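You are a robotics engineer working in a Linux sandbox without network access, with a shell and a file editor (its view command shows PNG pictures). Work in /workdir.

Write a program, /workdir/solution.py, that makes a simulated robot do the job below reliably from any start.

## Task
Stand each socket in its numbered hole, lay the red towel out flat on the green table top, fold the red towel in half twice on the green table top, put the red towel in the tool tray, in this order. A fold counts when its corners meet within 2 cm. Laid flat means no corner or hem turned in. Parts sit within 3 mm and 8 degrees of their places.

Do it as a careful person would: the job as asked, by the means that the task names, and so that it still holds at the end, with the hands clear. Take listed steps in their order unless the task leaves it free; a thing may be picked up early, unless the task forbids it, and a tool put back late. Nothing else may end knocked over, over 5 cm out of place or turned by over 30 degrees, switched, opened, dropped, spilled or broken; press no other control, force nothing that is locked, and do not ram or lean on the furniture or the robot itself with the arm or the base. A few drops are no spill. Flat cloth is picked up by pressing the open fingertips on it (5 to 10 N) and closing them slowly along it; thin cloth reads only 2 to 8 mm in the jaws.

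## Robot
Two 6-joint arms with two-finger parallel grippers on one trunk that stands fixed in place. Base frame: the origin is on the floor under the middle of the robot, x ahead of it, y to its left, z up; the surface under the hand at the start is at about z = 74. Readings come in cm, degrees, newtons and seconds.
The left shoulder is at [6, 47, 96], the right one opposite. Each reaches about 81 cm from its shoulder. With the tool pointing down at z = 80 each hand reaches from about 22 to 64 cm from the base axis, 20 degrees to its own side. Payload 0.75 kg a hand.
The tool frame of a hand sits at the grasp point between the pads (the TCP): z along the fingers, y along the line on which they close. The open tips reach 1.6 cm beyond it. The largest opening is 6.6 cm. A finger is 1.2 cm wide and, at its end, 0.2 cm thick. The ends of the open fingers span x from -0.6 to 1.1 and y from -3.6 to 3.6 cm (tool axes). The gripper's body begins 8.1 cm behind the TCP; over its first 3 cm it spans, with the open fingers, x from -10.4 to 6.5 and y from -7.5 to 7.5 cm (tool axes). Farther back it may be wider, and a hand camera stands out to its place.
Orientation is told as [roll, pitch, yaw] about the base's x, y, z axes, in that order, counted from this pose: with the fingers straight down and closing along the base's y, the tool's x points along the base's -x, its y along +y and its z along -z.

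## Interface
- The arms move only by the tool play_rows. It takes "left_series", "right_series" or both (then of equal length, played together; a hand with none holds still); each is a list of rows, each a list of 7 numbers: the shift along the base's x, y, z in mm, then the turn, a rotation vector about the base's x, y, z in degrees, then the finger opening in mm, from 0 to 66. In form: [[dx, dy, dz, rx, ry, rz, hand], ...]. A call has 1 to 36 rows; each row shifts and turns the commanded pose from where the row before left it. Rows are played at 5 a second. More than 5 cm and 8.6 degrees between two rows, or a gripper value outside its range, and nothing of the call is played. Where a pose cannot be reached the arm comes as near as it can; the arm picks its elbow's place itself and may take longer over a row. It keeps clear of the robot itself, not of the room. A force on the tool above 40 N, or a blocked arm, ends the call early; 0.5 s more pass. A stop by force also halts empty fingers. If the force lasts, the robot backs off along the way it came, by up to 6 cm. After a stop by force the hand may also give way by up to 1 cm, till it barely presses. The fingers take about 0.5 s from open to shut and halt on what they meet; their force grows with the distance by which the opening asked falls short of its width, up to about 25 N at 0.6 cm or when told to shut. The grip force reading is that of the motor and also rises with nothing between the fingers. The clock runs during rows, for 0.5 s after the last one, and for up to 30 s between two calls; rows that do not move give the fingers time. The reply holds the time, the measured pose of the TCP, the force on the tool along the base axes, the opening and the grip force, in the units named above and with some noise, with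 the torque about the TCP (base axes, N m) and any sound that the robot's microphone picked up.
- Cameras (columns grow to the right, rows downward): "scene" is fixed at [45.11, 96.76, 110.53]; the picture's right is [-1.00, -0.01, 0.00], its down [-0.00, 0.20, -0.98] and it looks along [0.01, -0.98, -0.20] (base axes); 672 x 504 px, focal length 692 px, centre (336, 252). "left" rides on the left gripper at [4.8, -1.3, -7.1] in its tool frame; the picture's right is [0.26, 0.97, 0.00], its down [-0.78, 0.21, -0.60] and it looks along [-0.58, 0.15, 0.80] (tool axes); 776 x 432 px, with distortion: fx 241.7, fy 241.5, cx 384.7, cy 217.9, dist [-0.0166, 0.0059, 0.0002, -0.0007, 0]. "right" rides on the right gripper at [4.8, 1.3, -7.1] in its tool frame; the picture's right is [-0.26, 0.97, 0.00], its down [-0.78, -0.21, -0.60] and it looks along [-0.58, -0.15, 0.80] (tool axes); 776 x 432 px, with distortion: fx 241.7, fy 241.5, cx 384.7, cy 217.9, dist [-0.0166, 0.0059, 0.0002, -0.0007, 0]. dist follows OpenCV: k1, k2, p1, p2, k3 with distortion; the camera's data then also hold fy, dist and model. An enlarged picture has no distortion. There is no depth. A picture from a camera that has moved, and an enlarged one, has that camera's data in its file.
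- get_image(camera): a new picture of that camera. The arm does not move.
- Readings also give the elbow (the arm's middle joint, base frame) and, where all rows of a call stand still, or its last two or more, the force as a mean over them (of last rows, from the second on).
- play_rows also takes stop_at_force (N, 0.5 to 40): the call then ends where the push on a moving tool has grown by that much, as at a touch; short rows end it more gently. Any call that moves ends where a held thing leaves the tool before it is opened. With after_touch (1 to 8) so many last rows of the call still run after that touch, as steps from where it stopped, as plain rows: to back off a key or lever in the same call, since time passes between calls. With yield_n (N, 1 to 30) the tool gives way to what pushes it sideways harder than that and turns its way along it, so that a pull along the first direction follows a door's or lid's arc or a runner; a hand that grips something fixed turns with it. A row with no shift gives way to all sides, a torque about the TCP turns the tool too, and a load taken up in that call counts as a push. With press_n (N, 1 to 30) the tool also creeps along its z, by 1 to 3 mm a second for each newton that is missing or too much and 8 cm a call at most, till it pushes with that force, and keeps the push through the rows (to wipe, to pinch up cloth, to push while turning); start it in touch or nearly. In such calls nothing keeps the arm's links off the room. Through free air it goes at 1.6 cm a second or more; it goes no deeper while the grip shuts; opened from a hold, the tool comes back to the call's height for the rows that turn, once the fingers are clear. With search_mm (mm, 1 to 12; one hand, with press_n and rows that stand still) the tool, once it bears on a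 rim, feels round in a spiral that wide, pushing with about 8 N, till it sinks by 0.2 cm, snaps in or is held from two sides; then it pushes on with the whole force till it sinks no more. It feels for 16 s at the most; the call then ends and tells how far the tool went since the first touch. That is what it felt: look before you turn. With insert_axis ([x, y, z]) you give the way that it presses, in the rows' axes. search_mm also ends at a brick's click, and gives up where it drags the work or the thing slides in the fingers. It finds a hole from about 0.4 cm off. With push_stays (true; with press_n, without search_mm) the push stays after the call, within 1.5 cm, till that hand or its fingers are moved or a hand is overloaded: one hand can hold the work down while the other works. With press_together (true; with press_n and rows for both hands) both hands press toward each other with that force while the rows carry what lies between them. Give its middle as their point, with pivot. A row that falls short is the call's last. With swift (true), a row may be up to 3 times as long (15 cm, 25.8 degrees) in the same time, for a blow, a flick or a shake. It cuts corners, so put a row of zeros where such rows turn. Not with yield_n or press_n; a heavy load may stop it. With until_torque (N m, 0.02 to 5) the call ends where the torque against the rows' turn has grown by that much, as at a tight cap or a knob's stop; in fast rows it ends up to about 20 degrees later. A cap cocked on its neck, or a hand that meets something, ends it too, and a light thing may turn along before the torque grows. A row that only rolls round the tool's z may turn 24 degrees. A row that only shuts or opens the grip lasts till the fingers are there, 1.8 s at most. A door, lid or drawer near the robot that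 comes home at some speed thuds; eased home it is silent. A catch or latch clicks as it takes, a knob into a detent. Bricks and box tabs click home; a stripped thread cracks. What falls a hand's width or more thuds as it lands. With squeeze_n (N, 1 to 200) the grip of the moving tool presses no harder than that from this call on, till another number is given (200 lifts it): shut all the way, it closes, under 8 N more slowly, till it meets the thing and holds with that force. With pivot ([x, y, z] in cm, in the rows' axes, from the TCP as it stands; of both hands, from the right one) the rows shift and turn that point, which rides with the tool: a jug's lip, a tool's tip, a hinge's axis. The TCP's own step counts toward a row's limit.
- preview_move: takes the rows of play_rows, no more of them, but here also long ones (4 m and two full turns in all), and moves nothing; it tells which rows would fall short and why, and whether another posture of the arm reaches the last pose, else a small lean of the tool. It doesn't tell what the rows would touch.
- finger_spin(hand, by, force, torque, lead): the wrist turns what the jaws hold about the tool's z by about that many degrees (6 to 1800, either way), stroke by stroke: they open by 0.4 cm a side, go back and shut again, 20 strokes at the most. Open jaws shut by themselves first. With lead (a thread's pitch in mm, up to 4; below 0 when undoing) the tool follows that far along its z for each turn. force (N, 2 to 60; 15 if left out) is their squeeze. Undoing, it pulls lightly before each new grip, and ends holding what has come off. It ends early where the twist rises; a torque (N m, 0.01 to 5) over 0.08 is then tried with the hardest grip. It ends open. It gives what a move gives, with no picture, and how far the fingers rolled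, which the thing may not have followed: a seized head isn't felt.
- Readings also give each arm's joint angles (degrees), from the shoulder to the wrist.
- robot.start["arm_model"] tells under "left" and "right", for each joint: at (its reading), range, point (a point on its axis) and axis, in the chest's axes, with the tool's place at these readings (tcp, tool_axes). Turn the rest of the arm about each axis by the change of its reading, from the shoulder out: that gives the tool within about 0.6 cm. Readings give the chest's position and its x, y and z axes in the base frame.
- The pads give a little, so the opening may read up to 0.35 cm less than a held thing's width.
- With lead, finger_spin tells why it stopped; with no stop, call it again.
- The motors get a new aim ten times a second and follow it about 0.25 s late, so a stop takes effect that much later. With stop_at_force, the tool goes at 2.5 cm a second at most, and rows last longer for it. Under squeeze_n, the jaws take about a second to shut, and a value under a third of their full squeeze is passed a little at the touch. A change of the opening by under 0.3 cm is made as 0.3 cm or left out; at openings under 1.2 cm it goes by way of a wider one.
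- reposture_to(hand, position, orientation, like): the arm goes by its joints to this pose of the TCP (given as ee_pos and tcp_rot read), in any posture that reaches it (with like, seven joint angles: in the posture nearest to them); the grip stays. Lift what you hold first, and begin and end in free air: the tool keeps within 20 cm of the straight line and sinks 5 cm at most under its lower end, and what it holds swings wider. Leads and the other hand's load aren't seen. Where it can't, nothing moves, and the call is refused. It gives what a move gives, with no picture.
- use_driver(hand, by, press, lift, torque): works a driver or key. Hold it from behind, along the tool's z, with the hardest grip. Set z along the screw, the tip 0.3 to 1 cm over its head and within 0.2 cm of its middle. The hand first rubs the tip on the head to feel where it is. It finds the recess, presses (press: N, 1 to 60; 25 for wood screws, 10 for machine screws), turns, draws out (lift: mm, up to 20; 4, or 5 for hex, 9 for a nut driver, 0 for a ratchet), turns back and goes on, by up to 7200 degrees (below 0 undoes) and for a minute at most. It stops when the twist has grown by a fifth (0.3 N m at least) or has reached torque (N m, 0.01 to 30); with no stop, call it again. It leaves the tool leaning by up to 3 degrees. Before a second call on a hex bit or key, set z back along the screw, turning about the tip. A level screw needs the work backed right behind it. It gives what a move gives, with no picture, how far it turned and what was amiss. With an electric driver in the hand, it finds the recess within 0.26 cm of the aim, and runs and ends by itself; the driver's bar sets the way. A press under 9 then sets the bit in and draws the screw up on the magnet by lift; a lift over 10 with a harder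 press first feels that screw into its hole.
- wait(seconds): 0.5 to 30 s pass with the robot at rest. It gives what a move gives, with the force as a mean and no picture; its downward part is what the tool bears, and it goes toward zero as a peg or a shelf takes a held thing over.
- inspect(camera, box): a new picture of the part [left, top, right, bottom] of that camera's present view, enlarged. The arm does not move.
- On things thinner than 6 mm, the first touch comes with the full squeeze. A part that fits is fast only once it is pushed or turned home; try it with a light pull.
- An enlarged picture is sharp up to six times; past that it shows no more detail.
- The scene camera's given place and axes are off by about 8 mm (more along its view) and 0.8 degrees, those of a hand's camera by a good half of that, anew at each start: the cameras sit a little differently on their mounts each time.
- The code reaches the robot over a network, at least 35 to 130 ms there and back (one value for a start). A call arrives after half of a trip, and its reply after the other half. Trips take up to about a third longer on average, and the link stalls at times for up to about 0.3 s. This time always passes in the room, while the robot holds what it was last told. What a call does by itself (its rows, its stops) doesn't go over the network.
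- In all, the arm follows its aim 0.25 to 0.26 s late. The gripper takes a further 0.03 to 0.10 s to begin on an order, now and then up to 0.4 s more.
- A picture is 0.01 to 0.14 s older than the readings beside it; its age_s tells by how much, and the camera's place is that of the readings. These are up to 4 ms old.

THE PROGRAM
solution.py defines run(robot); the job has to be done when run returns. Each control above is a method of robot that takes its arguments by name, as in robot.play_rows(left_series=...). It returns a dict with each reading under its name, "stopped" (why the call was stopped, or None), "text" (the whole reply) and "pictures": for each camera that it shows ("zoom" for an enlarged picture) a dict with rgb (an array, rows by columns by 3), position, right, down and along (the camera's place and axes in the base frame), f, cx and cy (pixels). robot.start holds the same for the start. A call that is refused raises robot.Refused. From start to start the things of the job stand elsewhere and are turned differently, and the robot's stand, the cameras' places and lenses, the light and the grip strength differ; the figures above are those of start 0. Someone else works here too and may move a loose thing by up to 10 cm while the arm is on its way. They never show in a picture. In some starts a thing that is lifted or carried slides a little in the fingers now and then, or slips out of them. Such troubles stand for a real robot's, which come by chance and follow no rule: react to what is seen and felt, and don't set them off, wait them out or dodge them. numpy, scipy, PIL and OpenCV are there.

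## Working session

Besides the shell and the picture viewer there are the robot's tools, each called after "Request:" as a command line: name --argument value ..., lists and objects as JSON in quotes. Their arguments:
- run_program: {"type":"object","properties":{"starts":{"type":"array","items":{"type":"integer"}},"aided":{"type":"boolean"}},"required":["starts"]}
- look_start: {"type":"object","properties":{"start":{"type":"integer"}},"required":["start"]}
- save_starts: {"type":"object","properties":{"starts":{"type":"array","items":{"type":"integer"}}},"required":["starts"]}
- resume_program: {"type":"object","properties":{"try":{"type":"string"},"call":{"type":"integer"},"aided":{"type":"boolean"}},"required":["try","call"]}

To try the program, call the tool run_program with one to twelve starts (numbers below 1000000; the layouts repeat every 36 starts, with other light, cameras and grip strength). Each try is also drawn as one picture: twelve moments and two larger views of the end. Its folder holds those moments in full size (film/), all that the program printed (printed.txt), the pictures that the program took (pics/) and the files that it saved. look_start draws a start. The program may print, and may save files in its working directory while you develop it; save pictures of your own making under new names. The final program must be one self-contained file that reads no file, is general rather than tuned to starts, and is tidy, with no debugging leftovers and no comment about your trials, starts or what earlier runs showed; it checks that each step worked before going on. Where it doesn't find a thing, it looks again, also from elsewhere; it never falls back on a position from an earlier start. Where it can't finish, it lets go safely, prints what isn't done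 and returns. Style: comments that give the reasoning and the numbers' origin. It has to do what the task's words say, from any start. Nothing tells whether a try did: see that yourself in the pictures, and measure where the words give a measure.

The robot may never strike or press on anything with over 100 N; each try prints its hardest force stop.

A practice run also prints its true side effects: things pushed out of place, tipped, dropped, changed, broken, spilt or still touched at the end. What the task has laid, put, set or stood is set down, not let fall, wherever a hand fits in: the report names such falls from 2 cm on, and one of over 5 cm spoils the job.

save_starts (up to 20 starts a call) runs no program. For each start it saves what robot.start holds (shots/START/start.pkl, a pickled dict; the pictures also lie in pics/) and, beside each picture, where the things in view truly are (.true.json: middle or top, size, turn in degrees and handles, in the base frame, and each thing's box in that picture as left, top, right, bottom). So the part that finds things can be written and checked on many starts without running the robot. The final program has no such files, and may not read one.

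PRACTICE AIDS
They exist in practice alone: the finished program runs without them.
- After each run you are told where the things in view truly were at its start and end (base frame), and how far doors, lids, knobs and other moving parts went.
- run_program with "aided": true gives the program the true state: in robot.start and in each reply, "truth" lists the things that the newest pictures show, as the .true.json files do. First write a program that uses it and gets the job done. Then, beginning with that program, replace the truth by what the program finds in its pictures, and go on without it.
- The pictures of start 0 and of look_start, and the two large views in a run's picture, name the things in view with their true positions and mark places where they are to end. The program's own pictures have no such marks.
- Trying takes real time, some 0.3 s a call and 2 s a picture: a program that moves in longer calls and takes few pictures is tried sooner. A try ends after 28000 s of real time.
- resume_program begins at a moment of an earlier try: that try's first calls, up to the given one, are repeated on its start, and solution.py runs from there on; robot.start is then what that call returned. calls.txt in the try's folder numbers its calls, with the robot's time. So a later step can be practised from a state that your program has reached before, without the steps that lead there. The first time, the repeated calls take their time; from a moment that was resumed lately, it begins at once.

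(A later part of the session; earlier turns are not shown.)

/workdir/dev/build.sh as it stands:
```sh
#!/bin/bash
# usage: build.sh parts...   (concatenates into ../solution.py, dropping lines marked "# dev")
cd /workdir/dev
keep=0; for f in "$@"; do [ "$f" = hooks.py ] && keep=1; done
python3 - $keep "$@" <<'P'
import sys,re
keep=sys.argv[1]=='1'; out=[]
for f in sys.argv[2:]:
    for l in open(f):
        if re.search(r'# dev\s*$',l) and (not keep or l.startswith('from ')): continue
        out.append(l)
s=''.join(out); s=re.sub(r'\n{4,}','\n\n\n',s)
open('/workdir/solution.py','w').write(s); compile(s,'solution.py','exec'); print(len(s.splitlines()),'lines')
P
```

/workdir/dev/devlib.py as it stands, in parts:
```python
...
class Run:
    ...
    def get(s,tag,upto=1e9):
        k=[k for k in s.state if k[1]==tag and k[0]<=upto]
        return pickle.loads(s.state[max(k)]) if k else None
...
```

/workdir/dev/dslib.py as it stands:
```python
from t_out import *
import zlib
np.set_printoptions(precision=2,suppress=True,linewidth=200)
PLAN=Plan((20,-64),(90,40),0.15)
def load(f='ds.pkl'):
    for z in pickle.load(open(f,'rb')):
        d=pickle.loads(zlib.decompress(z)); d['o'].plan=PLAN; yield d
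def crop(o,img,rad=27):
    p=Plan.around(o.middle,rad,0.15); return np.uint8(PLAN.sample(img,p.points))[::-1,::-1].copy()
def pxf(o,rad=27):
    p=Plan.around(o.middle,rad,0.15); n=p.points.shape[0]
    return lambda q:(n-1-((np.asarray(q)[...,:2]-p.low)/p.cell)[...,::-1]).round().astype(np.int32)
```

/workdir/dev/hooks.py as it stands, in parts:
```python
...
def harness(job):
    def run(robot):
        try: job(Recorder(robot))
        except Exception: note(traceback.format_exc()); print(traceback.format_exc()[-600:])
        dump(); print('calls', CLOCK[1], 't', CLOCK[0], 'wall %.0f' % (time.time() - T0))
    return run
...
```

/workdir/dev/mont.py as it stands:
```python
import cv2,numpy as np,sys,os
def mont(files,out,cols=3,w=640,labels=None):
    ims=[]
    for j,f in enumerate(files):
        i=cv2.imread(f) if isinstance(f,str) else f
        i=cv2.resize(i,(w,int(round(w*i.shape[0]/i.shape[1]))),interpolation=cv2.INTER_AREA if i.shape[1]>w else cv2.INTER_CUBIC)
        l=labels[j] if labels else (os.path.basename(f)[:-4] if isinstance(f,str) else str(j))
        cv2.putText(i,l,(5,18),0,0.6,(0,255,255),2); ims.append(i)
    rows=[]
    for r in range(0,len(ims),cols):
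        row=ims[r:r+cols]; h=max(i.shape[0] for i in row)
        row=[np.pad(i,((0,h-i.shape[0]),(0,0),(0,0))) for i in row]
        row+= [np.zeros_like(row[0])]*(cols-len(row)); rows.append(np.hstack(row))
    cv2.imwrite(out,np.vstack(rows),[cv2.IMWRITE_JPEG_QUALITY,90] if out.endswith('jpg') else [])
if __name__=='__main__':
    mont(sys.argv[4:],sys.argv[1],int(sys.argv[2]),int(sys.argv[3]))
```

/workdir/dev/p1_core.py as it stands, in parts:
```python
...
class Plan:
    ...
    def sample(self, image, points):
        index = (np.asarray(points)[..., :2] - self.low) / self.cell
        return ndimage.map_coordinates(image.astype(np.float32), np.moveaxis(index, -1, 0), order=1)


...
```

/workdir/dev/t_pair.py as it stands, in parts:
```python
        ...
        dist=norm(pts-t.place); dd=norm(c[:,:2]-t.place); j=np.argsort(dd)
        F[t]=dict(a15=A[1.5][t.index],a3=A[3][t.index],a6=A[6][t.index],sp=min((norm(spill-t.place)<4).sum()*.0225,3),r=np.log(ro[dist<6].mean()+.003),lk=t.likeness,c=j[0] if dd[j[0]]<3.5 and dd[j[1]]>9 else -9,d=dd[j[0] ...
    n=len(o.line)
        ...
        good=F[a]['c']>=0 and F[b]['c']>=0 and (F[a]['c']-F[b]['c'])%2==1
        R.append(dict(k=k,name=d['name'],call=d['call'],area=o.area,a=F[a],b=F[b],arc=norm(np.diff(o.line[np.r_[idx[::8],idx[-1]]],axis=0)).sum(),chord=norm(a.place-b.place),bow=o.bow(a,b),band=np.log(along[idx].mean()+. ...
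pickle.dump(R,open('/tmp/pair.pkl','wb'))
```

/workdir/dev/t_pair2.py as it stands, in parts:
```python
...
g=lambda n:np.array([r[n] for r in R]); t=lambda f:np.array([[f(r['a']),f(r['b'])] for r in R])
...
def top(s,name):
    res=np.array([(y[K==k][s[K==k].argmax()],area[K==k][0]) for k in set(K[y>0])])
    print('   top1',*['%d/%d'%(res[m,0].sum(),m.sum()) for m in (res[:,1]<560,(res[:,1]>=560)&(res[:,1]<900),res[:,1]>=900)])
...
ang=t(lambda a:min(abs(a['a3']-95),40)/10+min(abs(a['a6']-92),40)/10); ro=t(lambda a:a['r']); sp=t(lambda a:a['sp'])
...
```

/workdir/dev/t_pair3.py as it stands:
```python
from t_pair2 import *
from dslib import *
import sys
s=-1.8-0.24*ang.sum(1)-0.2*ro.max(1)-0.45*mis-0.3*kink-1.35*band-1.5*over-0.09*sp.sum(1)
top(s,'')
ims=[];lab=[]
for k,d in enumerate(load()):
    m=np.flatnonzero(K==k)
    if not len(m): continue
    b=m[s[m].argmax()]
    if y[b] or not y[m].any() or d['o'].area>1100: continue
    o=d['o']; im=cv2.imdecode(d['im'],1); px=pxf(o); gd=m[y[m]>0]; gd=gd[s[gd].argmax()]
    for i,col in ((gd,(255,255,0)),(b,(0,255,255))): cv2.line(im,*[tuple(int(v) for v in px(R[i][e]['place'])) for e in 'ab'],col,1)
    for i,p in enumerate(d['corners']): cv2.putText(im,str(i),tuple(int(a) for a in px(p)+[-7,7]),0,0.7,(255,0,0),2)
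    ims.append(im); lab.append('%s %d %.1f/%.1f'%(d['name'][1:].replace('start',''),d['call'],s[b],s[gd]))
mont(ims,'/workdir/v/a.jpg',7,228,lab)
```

View /workdir/v/a.jpg

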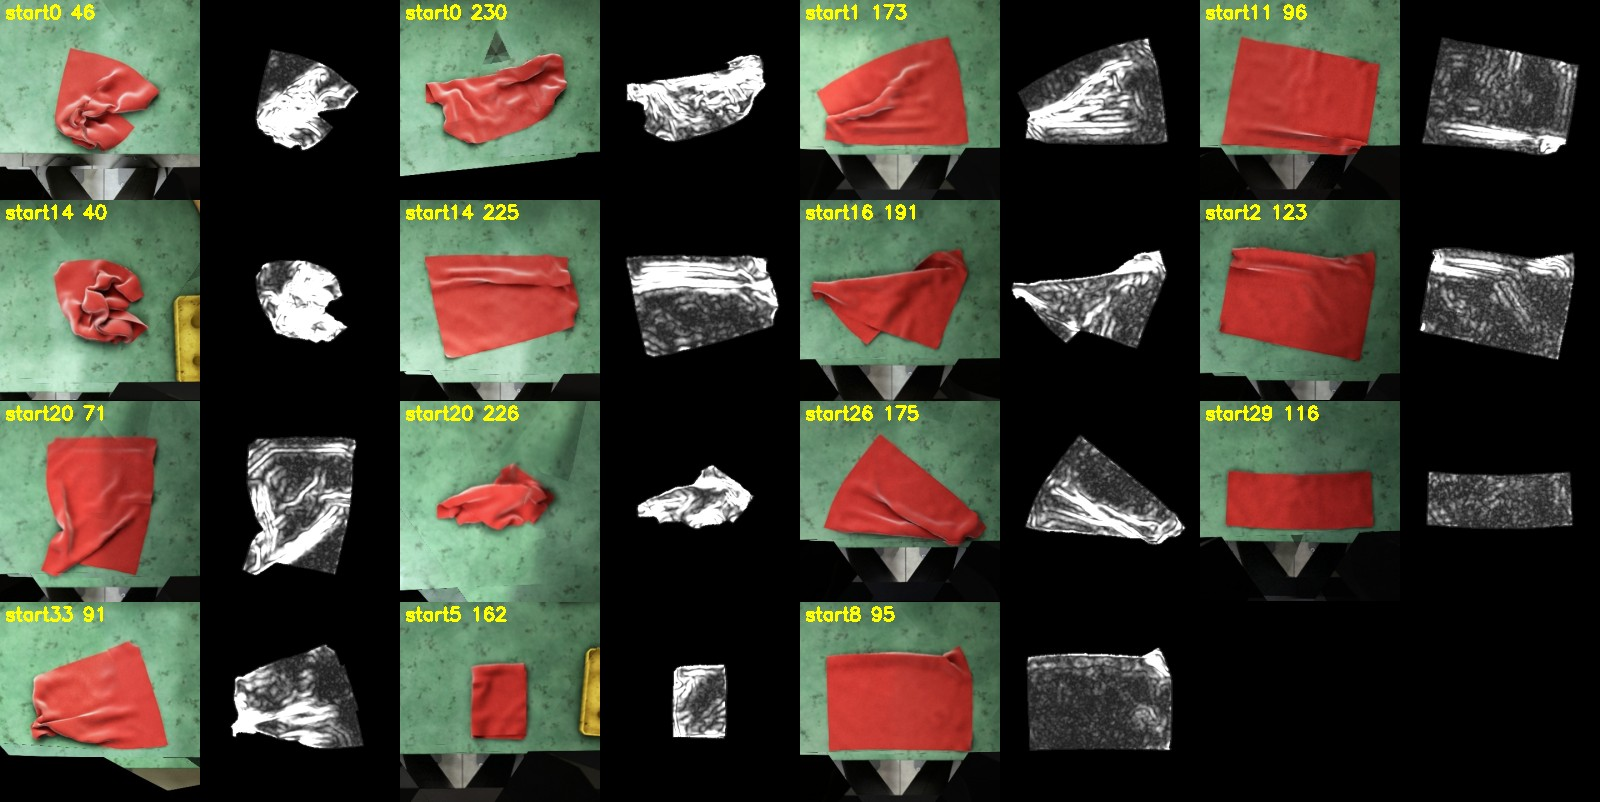

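```bash
cd /workdir/dev; sed -i '1,2c from dslib import *\nfrom t_pair2 import *' t_pair3.py; python3 t_pair3.py
```

```text
3275 815.0 351 with good 267
   top1 27/51 49/65 141/151
   top1 36/51 58/65 145/151
```

View /workdir/v/a.jpg

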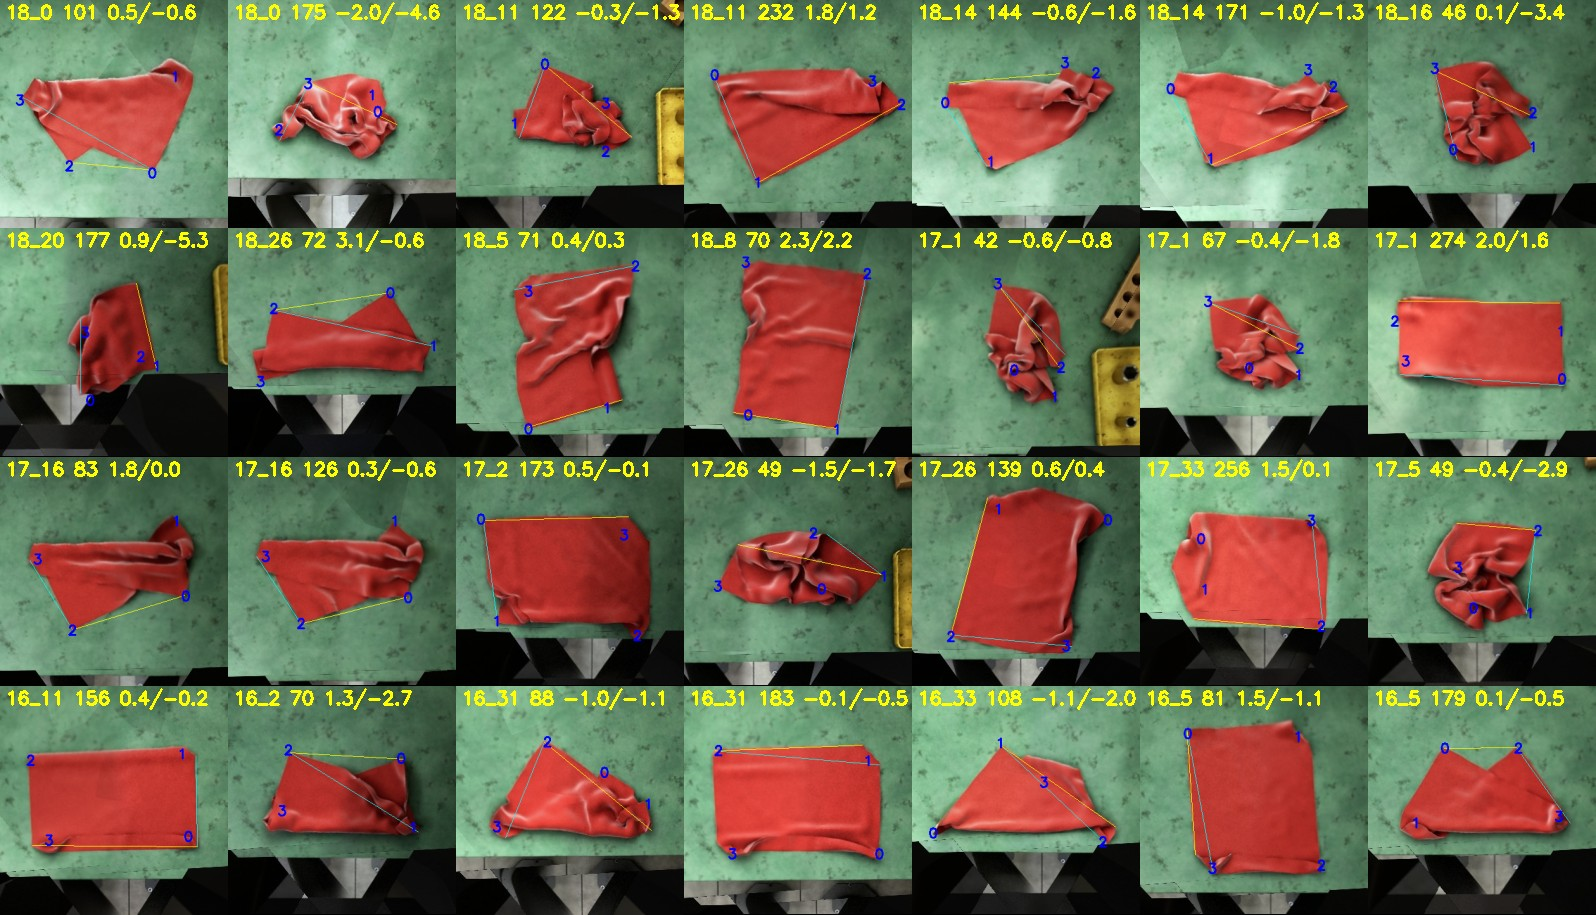

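```bash
cd /workdir/dev; python3 - <<'E'
s=open('t_pair.py').read()
s=s.replace("kink=np.abs(A[3][mid]-180).max(),","kink=np.abs(A[3][mid]-180).max(),notch=A[3][mid].max()-180,bulge=180-A[3][mid].min(),")
s=s.replace("lk=t.likeness,","lk=t.likeness,rb=np.log(PLAN.sample(rb,(t.place+np.arange(1,7)[:,None]*t.inward)).mean()+.003),")
s=s.replace("dd[j[0]]<3.5 and dd[j[1]]>9","dd[j[0]]<3.5 and dd[j[1]]>12")
open('t_pair.py','w').write(s)
E
python3 t_pair.py; python3 - <<'E'
from t_pair2 import *
nt=np.clip(g('notch'),0,90)/10; bu=np.clip(g('bulge'),0,90)/10; rb=t(lambda a:a['rb']); ov=(L>41)*1.0
keep=L<41
import t_pair2 as T
def fit(F,name):
    F=np.c_[np.ones(len(y)),np.array(F).T]; wt=keep*np.where(area<900,3,1)
    f=lambda w:(wt*np.logaddexp(0,-(2*y-1)*(F@w))).sum()/wt.sum()
    w=optimize.minimize(f,np.zeros(F.shape[1])).x
    print(name,'loss %.3f'%f(w),w,end=''); top(F@w-9*ov,name); return F@w
fit([ang.sum(1),rb.max(1),mis,kink,band],'kink')
fit([ang.sum(1),rb.max(1),mis,nt,bu,band],'nt')
fit([ang.sum(1),rb.max(1),mis,nt,band],'nt')
fit([ang.sum(1),rb.max(1),mis,nt],'nt')
fit([ang.sum(1),rb.sum(1),mis,nt,bu],'nt')
fit([ang.sum(1),mis,nt,band],'nt')
fit([ang.sum(1),mis,np.clip(nt-4,0,9),band,rb.max(1)],'nt4')
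fit([ang.sum(1),mis,np.clip(nt-4,0,9),band,rb.max(1),np.clip(22-L,0,9)],'nt4')
fit([ang.sum(1),mis,np.clip(nt-4,0,9),band,rb.max(1),np.clip(22-L,0,9),bu,sp.sum(1)],'nt4')
print(np.percentile(band[y>0],[5,50,95]),np.percentile(nt[y>0],[50,75,95]),np.percentile(L[(y>0)&(area<600)],[5,25,50,95]))
E
```

```text
3275 783.0 351 with good 252
   top1 21/38 44/63 141/151
kink loss 0.274 [-2.95 -0.24  0.19 -0.35 -0.29 -1.78]   top1 26/38 49/63 141/151
nt loss 0.272 [-3.21 -0.23  0.27 -0.36 -0.03 -0.2  -1.86]   top1 26/38 50/63 144/151
nt loss 0.279 [-3.77 -0.27  0.19 -0.37 -0.13 -1.86]   top1 25/38 51/63 146/151
nt loss 0.300 [-0.94 -0.27 -1.02 -0.32 -0.23]   top1 23/38 52/63 144/151
nt loss 0.286 [-2.09 -0.22 -0.65 -0.32 -0.11 -0.22]   top1 25/38 49/63 145/151
nt loss 0.279 [-3.82 -0.26 -0.36 -0.13 -1.69]   top1 24/38 51/63 146/151
nt4 loss 0.279 [-4.25 -0.26 -0.38 -0.25 -1.94  0.19]   top1 24/38 50/63 147/151
nt4 loss 0.279 [-4.26 -0.26 -0.39 -0.25 -1.94  0.19  0.01]   top1 24/38 50/63 147/151
nt4 loss 0.270 [-2.53 -0.23 -0.33 -0.1  -1.72  0.3  -0.08 -0.21 -0.11]   top1 25/38 51/63 144/151
[-4.37 -3.85 -2.82] [0.75 1.24 5.26] [16.43 20.18 25.87 36.05]
```

```bash
cd /workdir/dev; python3 - <<'E'
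import pickle,glob,numpy as np
for n in ('018_start1','018_start11','018_start16','018_start2'):
    p='/workdir/runs/'+n; log=pickle.load(open(p+'/log.pkl','rb')); st=pickle.load(open(p+'/state.pkl','rb'))
    for (c,tag),v in sorted(st.items())[:34]:
        if tag.startswith('grip'):
            g=pickle.loads(v); a=g['arm']; out=[]
            for k in range(g['call']+1,min(g['call']+11,len(log))):
                r=log[k][2]
                if a+'_opening' not in r or r[a+'_opening']>1.5 and k>g['call']+1: break
                out.append('%.2f/%d'%(r[a+'_opening'],r[a+'_gripper_force']))
            if n in('018_start1','018_start2') and c<200 or c<125: print(n[9:],g['call'],a[0],*out)
E
```

```text
1 29 r 0.38/10 0.38/10 0.38/10 0.38/9 0.38/10 0.38/10
1 50 l 0.24/27 0.24/26 0.22/26 0.22/27 0.22/27 0.22/27 0.22/27 0.22/27 0.22/26 0.22/26
1 50 r 0.27/8 0.26/8 0.27/9 0.27/9 0.26/9 0.26/8 0.26/9 0.26/8 0.26/9 0.26/9
1 83 l 0.32/26 0.32/26 0.32/27 0.30/27 0.30/27
1 83 r 0.00/15 0.00/15 0.00/16 0.00/16 0.00/15 0.00/15 0.00/15 0.00/15 0.00/16 0.00/16
1 103 l 0.30/26 0.30/26 0.30/27 0.30/27 0.30/27 0.30/27 0.30/26 0.30/27 0.30/26 0.30/27
1 103 r 0.26/4 0.26/4 0.26/4 0.26/5 0.26/3 0.26/4 0.22/3 0.19/2 0.19/3 0.10/0
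1 131 l 0.19/1 0.00/21 0.00/20 0.00/21 0.00/20 0.00/21 0.00/21 0.00/21 0.00/21 0.00/21
1 131 r 0.27/26 0.27/26 0.27/27 0.27/26 0.27/27
1 151 l 0.32/27 0.30/26 0.30/27 0.30/27 0.30/27 0.30/27 0.30/27 0.30/27 0.30/26 0.30/26
1 151 r 0.32/2 0.19/26 0.19/26 0.19/27 0.19/27 0.19/27 0.19/27 0.19/27 0.19/27 0.19/27
1 177 l 0.00/2 0.00/0 0.00/0 0.00/0 0.00/0 0.00/0 0.00/0 0.00/0 0.00/0 0.00/0
1 177 r 0.27/26 0.27/27 0.27/26 0.27/27 0.27/27
1 197 l 0.35/9 0.34/8 0.34/8 0.34/8 0.34/8 0.34/7 0.34/8 0.34/8 0.34/8 0.34/8
1 197 r 0.24/4 0.22/3 0.22/3 0.22/3 0.22/4 0.26/4 0.08/0 0.08/0 0.08/0 0.08/0
11 29 r 0.68/4 0.38/20 0.38/20 0.38/21 0.38/21 0.38/21
11 50 l 0.28/4 0.28/3 0.28/4 0.28/4 0.28/3 0.28/4 0.34/5 0.28/3 0.28/3 0.28/3
11 50 r 0.24/21 0.24/20 0.24/21 0.24/21 0.24/21 0.24/21 0.24/20 0.24/20 0.24/21 0.24/21
11 76 l 0.28/3 0.28/3 0.28/3 0.28/2 0.30/3 0.28/3 0.28/3 0.28/3 0.28/2 0.28/2
11 76 r 0.36/2 0.20/21 0.22/21 0.22/20 0.22/21 0.22/21 0.22/20 0.20/21 0.20/21 0.20/20
11 100 l 0.28/4 0.24/3 0.24/3 0.24/3 0.24/3 0.32/4 0.08/0 0.08/0 0.08/0 0.08/0
11 100 r 0.28/3 0.28/3 0.28/3 0.28/3 0.28/3 0.30/4 0.28/3 0.28/3 0.28/3 0.28/3
16 29 r 0.68/6 0.56/3 0.54/3 0.54/3 0.56/3 0.56/3
16 50 l 0.36/9 0.36/9 0.36/9 0.36/9 0.36/9 0.36/9 0.36/9 0.36/9 0.36/9 0.36/9
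16 50 r 0.28/5 0.28/5 0.28/5 0.28/4 0.28/5 0.28/5 0.28/5 0.28/5 0.28/5 0.28/5
16 84 l 0.28/3 0.28/3 0.28/4 0.28/3 0.28/4 0.28/4 0.28/3 0.28/3 0.28/3 0.28/3
16 84 r 0.28/23 0.28/23 0.28/23 0.28/23 0.28/23 0.28/23 0.28/23 0.28/23 0.28/23 0.28/23
16 111 l 0.32/4 0.28/2 0.28/3 0.28/2 0.28/3 0.28/3 0.28/2 0.00/18 0.00/18 0.00/19
16 111 r 0.34/5 0.32/6 0.32/6 0.32/6 0.32/6 0.32/5 0.32/5 0.32/6 0.32/6 0.32/6
2 29 r 0.73/8 0.70/7 0.70/6 0.69/6 0.70/6 0.69/6
2 50 l 0.23/32 0.23/33 0.23/32 0.23/32 0.23/33 0.23/33 0.26/33 0.23/33 0.23/32 0.23/33
2 50 r 0.23/32 0.23/33 0.23/32 0.23/33 0.23/33 0.24/33 0.24/32 0.23/33 0.23/33 0.23/32
2 76 l 0.18/32 0.18/32 0.18/32 0.18/33 0.18/32 0.18/33 0.18/33 0.18/32 0.18/33 0.18/32
2 76 r 0.26/7 0.26/7 0.26/7 0.26/7 0.26/8 0.27/7 0.27/7 0.26/7 0.26/7 0.27/7
2 102 l 0.30/8 0.26/7 0.26/7 0.26/6 0.26/7 0.32/9 0.26/7 0.26/7 0.26/7 0.26/7
2 102 r 0.26/6 0.26/5 0.26/5 0.26/5 0.26/6 0.26/6 0.26/6 0.26/5 0.26/5 0.26/6
2 127 l 0.23/32 0.23/33 0.23/33 0.23/32 0.23/32 0.23/33 0.23/33 0.23/32 0.21/33 0.21/33
2 127 r 0.32/4 0.23/33 0.23/33 0.23/32 0.23/33 0.23/33 0.23/32 0.23/32 0.21/32 0.21/32
2 152 l 0.26/33 0.26/33 0.26/32 0.26/32 0.26/33 0.26/33 0.24/32 0.26/33 0.24/32 0.24/32
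2 152 r 0.29/4 0.29/3 0.29/3 0.29/4 0.29/4 0.30/4 0.29/3 0.29/4 0.29/3 0.29/3
2 177 l 0.30/5 0.27/4 0.27/4 0.27/3 0.29/4 0.27/4 0.27/3 0.27/3 0.27/4 0.27/3
2 177 r 0.23/32 0.23/33 0.23/32 0.23/33 0.23/32 0.23/33 0.23/33 0.21/33 0.21/32 0.23/33
```

```bash
cd /workdir/dev; cat > e14.py <<'E'
from p4_towel import *  # dev
from hooks import *  # dev
def job(robot):
    sg=[1]
    def play(seq, move, **o):
        sg[0]*=-1
        rows=[[sg[0]*2.0*move,0,0,0,0,0,10*float(x)] for x in seq]
        r=robot.play_rows(left_series=rows,right_series=rows,**o)
        return ['%.2f/%d'%(r[a+'_opening'],r[a+'_gripper_force']) for a in ('left','right')]
    ramp=list(np.linspace(6.2,1.4,7)[1:])
    tests={'A':[(ramp+[0,0],1)],'A0':[(ramp+[0,0],0)],'C':[(ramp,1),([0],0)],'C1':[(ramp,1),([0,0],1)],'D':[(ramp+[0,0],1),([0.5,0,0],0)],
           'F':[(ramp[:-1]+[0,0,0],1)],'G':[([0,0],0)],'H':[(ramp+[1.4,1.4,0,0],1)],'I':[(ramp+[0.7,0,0],1)],'J':[(ramp+[0.9,0.45,0,0],1)]}
    for name,steps in tests.items():
        out=[]
        for k in range(5):
            play([6.2],0)
            for seq,m in steps: play(seq,m)
            out+=play([0,0],1)
        print(name,*out)
run = harness(job)
E
./build.sh p1_core.py p2_vision.py p3_sockets.py p4_towel.py hooks.py e14.py
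```

```text
1774 lines
```

Request:
run_program --starts '[1,11]' --aided true

```text
start 1: the program ran to its end; ended at 229 s after 165 calls; force stops 0; side effects: none; picture: runs/019_start1/film.png
truly, at the start (base frame, cm): socket block middle [65.6, -42.7, 75.3], turned -29.0 degrees; thirteen millimetre socket middle [44.3, -53.4, 76.3], turned -86.0 degrees; seventeen millimetre socket middle [32.9, -38.6, 76.3], turned -86.0 degrees; nineteen millimetre socket middle [38.8, -46.2, 76.3], turned -86.0 degrees; twenty-two millimetre socket middle [33.8, -54.0, 76.3], turned -86.0 degrees; twenty-seven millimetre socket middle [43.4, -38.4, 76.3], turned -86.0 degrees; red towel middle [47.9, -16.1, 75.8], its own corners [[44.8, -13.4, 74.1], [38.8, -23.4, 77.6], [44.0, -22.3, 75.7], [63.0, -10.2, 74.1]], 29% lying open; green table top top [60.0, 7.7, 74.0], turned 90.0 degrees; tray top [38.9, -46.7, 74.4], turned -86.0 degrees; tool tray middle [38.9, -46.7, 75.1], turned -86.0 degrees
truly, at the end (base frame, cm): socket block middle [65.6, -42.7, 75.3], turned -29.0 degrees; thirteen millimetre socket middle [44.3, -53.4, 76.3], turned -86.0 degrees; seventeen millimetre socket middle [32.9, -38.6, 76.3], turned -86.0 degrees; nineteen millimetre socket middle [38.8, -46.2, 76.3], turned -86.0 degrees; twenty-two millimetre socket middle [33.8, -54.0, 76.3], turned -86.0 degrees; twenty-seven millimetre socket middle [43.4, -38.4, 76.3], turned -86.0 degrees; red towel middle [47.9, -16.1, 75.8], its own corners [[44.8, -13.4, 74.1], [38.8, -23.4, 77.6], [44.0, -22.3, 75.7], [63.0, -10.2, 74.1]], 29% lying open; green table top top [60.0, 7.7, 74.0], turned 90.0 degrees; tray top [38.9, -46.7, 74.4], turned -86.0 degrees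; tool tray middle [38.9, -46.7, 75.1], turned -86.0 degrees
A 0.00/21 0.00/20 0.00/21 0.00/21 0.00/19 0.00/21 0.00/20 0.00/19 0.00/21 0.00/19
A0 0.00/18 0.00/19 0.00/19 0.00/20 0.00/21 0.00/20 0.00/20 0.00/21 0.00/20 0.00/21
C 0.00/21 0.00/21 0.00/21 0.00/20 0.00/21 0.00/21 0.00/21 0.00/19 0.00/19 0.00/19
C1 0.00/21 0.00/19 0.00/19 0.00/21 0.00/20 0.00/21 0.00/21 0.00/20 0.00/21 0.00/21
D 0.00/19 0.00/19 0.00/21 0.00/21 0.00/21 0.00/21 0.00/21 0.00/20 0.00/21 0.00/20
F 0.00/21 0.00/19 0.00/21 0.00/20 0.00/21 0.00/20 0.00/21 0.00/20 0.00/21 0.00/20
G 0.00/17 0.00/18 0.00/21 0.00/20 0.00/21 0.00/20 0.00/21 0.00/21 0.00/21 0.00/15
H 0.00/20 0.00/21 0.00/20 0.00/19 0.00/21 0.00/21 0.00/20 0.00/21 0.00/21 0.00/20
I 0.00/19 0.00/20 0.00/21 0.00/20 0.00/21 0.00/21 0.00/21 0.00/18 0.00/20 0.00/20
J 0.00/21 0.00/21 0.00/18 0.00/20 0.00/21 0.00/19 0.00/21 0.00/19 0.00/21 0.00/18
calls 165 t 229.2 wall 328

start 11: the program ran to its end; ended at 229 s after 165 calls; force stops 0; side effects: none; picture: runs/019_start11/film.png
truly, at the start (base frame, cm): socket block middle [76.1, -42.7, 75.3], turned 139.0 degrees; thirteen millimetre socket middle [43.9, -53.2, 76.3], turned -89.0 degrees; seventeen millimetre socket middle [33.2, -37.8, 76.3], turned -89.0 degrees; nineteen millimetre socket middle [38.8, -45.7, 76.3], turned -89.0 degrees; twenty-two millimetre socket middle [33.4, -53.3, 76.3], turned -89.0 degrees; twenty-seven millimetre socket middle [43.7, -38.2, 76.3], turned -89.0 degrees; red towel middle [46.4, -16.0, 75.8], its own corners [[43.3, -13.4, 74.1], [37.8, -24.6, 77.6], [44.4, -24.0, 75.4], [61.9, -9.2, 74.1]], 32% lying open; green table top top [60.0, 7.7, 74.0], turned 90.0 degrees; tray top [38.8, -46.2, 74.4], turned -89.0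 degrees; tool tray middle [38.8, -46.2, 75.1], turned -89.0 degrees
truly, at the end (base frame, cm): socket block middle [76.1, -42.7, 75.3], turned 139.0 degrees; thirteen millimetre socket middle [43.9, -53.2, 76.3], turned -89.0 degrees; seventeen millimetre socket middle [33.2, -37.8, 76.3], turned -89.0 degrees; nineteen millimetre socket middle [38.8, -45.7, 76.3], turned -89.0 degrees; twenty-two millimetre socket middle [33.4, -53.3, 76.3], turned -89.0 degrees; twenty-seven millimetre socket middle [43.7, -38.2, 76.3], turned -89.0 degrees; red towel middle [46.4, -16.0, 75.8], its own corners [[43.3, -13.4, 74.1], [37.8, -24.6, 77.6], [44.4, -24.0, 75.4], [61.9, -9.2, 74.1]], 32% lying open; green table top top [60.0, 7.7, 74.0], turned 90.0 degrees; tray top [38.8, -46.2, 74.4], turned -89.0 degrees; tool tray middle [38.8, -46.2, 75.1], turned -89.0 degrees
A 0.00/16 0.00/16 0.00/16 0.00/14 0.00/14 0.00/16 0.00/15 0.00/16 0.00/17 0.00/16
A0 0.00/15 0.00/16 0.00/14 0.00/16 0.00/16 0.00/16 0.00/16 0.00/15 0.00/16 0.00/14
C 0.00/16 0.00/16 0.00/14 0.00/16 0.00/16 0.00/17 0.00/14 0.00/16 0.00/15 0.00/16
C1 0.00/15 0.00/16 0.00/16 0.00/16 0.00/16 0.00/16 0.00/15 0.00/16 0.00/15 0.00/16
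D 0.00/16 0.00/14 0.00/16 0.00/16 0.00/16 0.00/17 0.00/16 0.00/16 0.00/16 0.00/15
F 0.00/15 0.00/16 0.00/15 0.00/14 0.00/15 0.00/16 0.00/14 0.00/16 0.00/15 0.00/16
G 0.00/16 0.00/14 0.00/16 0.00/16 0.00/16 0.00/16 0.00/14 0.00/16 0.00/15 0.00/16
H 0.00/16 0.00/15 0.00/16 0.00/15 0.00/15 0.00/14 0.00/14 0.00/16 0.00/16 0.00/16
I 0.00/14 0.00/16 0.00/16 0.00/16 0.00/16 0.00/16 0.00/16 0.00/15 0.00/15 0.00/15
J 0.00/16 0.00/16 0.00/16 0.00/16 0.00/16 0.00/16 0.00/16 0.00/14 0.00/15 0.00/15
calls 165 t 229.0 wall 326
```

```bash
cd /workdir/dev
sed -n '/c5[0-9] \|c6[0-9] \|c7[0-9] \|c8[0-3] /p' ../runs/018_start33/notes.txt | grep -E "KEY|CHOSEN|spread|pinch \(" | cut -c1-230; python3 - <<'E'
import pickle,numpy as np
log=pickle.load(open('/workdir/runs/018_start33/log.pkl','rb'))
for c in (57,58,59,60,61,62,63,64,65,66,67,68,69,70,72,74,77,78):
    r=log[c][2]
    if 'left_ee_pos' in r: print(c,log[c][0],len(log[c][1].get('left_series',[])),np.round(r['left_ee_pos']),np.round(r['left_joint angles']),np.round(r['right_joint angles']))
print(log[0][2]['arm_model']['left']['range'])
E
grep -h -E "STOPPED" ../runs/018_*/notes.txt | grep -v "left the tool" | cut -c1-220
```

```text
[c52 t85 w209] pinch ('left', -22, 30, 0.32, 0.32, 10.6) ('right', 57, 30, 0.29, 0.29, 5.9)
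[c52 t85 w209] spread False -56 -78 0
[c67 t114 w320] KEY left hand out of reach, approached as far as the arm can row 3 (row 3: joint 4, 6 at its end (1 is at the shoulder); short by 0.4 cm and 1.0 degrees)
[c68 t115 w322] KEY left hand out of reach, approached as far as the arm can row 1 (row 1: joint 4, 6 at its end (1 is at the shoulder); short by 0.9 cm and 1.0 degrees)
[c71 t120 w332] KEY left hand out of reach, approached as far as the arm can row 1 (row 1: joint 4, 6 at its end (1 is at the shoulder); short by 0.9 cm and 2.0 degrees)
[c76 t123 w339] CHOSEN 0.48 [32.78 20.18] 0.38 None [ 30.54 -15.01] 0.48 2 best 0.48
[c77 t125 w341] KEY left hand out of reach, approached as far as the arm can row 4 (row 4: joint 4 at its end (1 is at the shoulder); short by 1.3 cm and 7.0 degrees)
[c78 t126 w343] KEY left hand out of reach, approached as far as the arm can row 4 (row 4: joint 4, 6 at its end (1 is at the shoulder); short by 1.5 cm and 6.0 degrees)
[c79 t127 w345] KEY left hand out of reach, approached as far as the arm can row 2 (row 2: joint 4, 6 at its end (1 is at the shoulder); short by 1.0 cm and 3.0 degrees)
[c80 t128 w346] KEY left hand out of reach, approached as far as the arm can row 2 (row 2: joint 4, 6 at its end (1 is at the shoulder); short by 0.6 cm and 2.0 degrees)
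[c81 t130 w348] KEY left hand out of reach, approached as far as the arm can row 5 (row 5: joint 4, 6 at its end (1 is at the shoulder); short by 0.5 cm and 1.0 degrees)
[c82 t132 w350] KEY left hand out of reach, approached as far as the arm can row 10 (row 10: joint 4, 5, 6 at its end (1 is at the shoulder); short by 1.0 cm and 1.0 degrees)
[c82 t132 w350] pinch ('left', -115, 0, 2.09, 0.0, 24.9) ('right', -35, 0, 2.09, 0.0, 25.5)
[c83 t135 w353] KEY left hand out of reach, approached as far as the arm can row 12 (row 12: joint 4, 6 at its end (1 is at the shoulder); short by 1.9 cm and 3.0 degrees)
57 play_rows 4 [50. 13. 99.] [ 30.  29.   0.  66.  23.  69. -52.] [ 47.  29.   0.  64. -20.  67.  48.]
58 play_rows 4 [50. 14. 99.] [ 29.  28.   0.  68.  24.  69. -54.] [ 46.  28.   0.  66. -20.  66.  48.]
59 play_rows 4 [50. 15. 99.] [ 28.  26.   0.  70.  24.  68. -55.] [ 45.  26.   0.  69. -20.  65.  48.]
60 play_rows 4 [50. 16. 99.] [ 27.  26.   0.  71.  24.  68. -56.] [ 45.  25.   0.  72. -20.  64.  47.]
61 play_rows 4 [50. 17. 99.] [ 26.  25.   0.  73.  25.  68. -58.] [ 44.  23.   0.  74. -19.  62.  47.]
62 play_rows 4 [51. 16. 99.] [ 26.  26.   0.  71.  24.  68. -56.] [ 44.  25.   0.  72. -20.  64.  47.]
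63 play_rows 13 [ 70.  16. 102.] [ 18.  51.   0.  34.  37.  53. -78.] [ 32.  52.   0.  29. -18.  51.  37.]
64 play_rows 26 [34. 17. 80.] [ 39.  20.   0. 124.  59.  21. -93.] [ 62.  25.   0. 115. -48.  34. 100.]
65 play_rows 5 [33. 16. 78.] [ 41.  24.   0. 124.  60.  20. -92.] [ 64.  28.   0. 116. -50.  32. 105.]
66 play_rows 7 [34. 16. 76.] [  47.   26.    0.  131.  174.   12. -175.] [ 65.  32.   0. 112. -50.  32. 107.]
67 play_rows 4 [34. 16. 76.] [  47.   26.    0.  132.  175.   14. -175.] [ 65.  33.   0. 112. -52.  32. 108.]
68 play_rows 7 [34. 16. 76.] [  47.   27.    0.  132.  176.   14. -176.] [ 64.  32.   0. 114. -53.  31. 110.]
69 play_rows 6 [33. 17. 80.] [  48.   18.    0.  133.  168.    5. -168.] [ 64.  25.   0. 114. -45.  36.  99.]
70 play_rows 5 [34. 17. 88.] [  49.   11.    0.  114.  175.  -41. -175.] [ 57.  17.   0. 104. -12.  51.  63.]
74 play_rows 10 [ 39.  16. 106.] [  46.   23.    0.   58.  175. -103. -148.] [ 45.  26.   0.  52.   5. 104.  27.]
77 play_rows 18 [ 38.  16. 103.] [  46.   20.    0.   69.  175.  -95. -163.] [46. 22.  0. 67.  5. 92. 38.]
78 play_rows 17 [ 38.  17. 101.] [  46.   16.    0.   78.  175.  -86. -175.] [48. 19.  0. 78.  4. 82. 49.]
[[-175.0, 175.0], [-104.0, 70.0], [0.0, 0.0], [2.0, 178.0], [-175.0, 175.0], [-105.0, 126.0], [-175.0, 175.0]]
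[c104 t195 w531] STOPPED stopped in row 12 (left hand): the arm was blocked; the commanded pose is now the measured one
[c213 t407 w1167] STOPPED stopped in row 20 (left hand): the arm was blocked; the commanded pose is now the measured one
[c224 t429 w1199] STOPPED stopped in row 13 (left hand): the arm was blocked; the commanded pose is now the measured one
[c211 t385 w1272] STOPPED stopped in row 12 (left hand): the arm was blocked; the commanded pose is now the measured one
```

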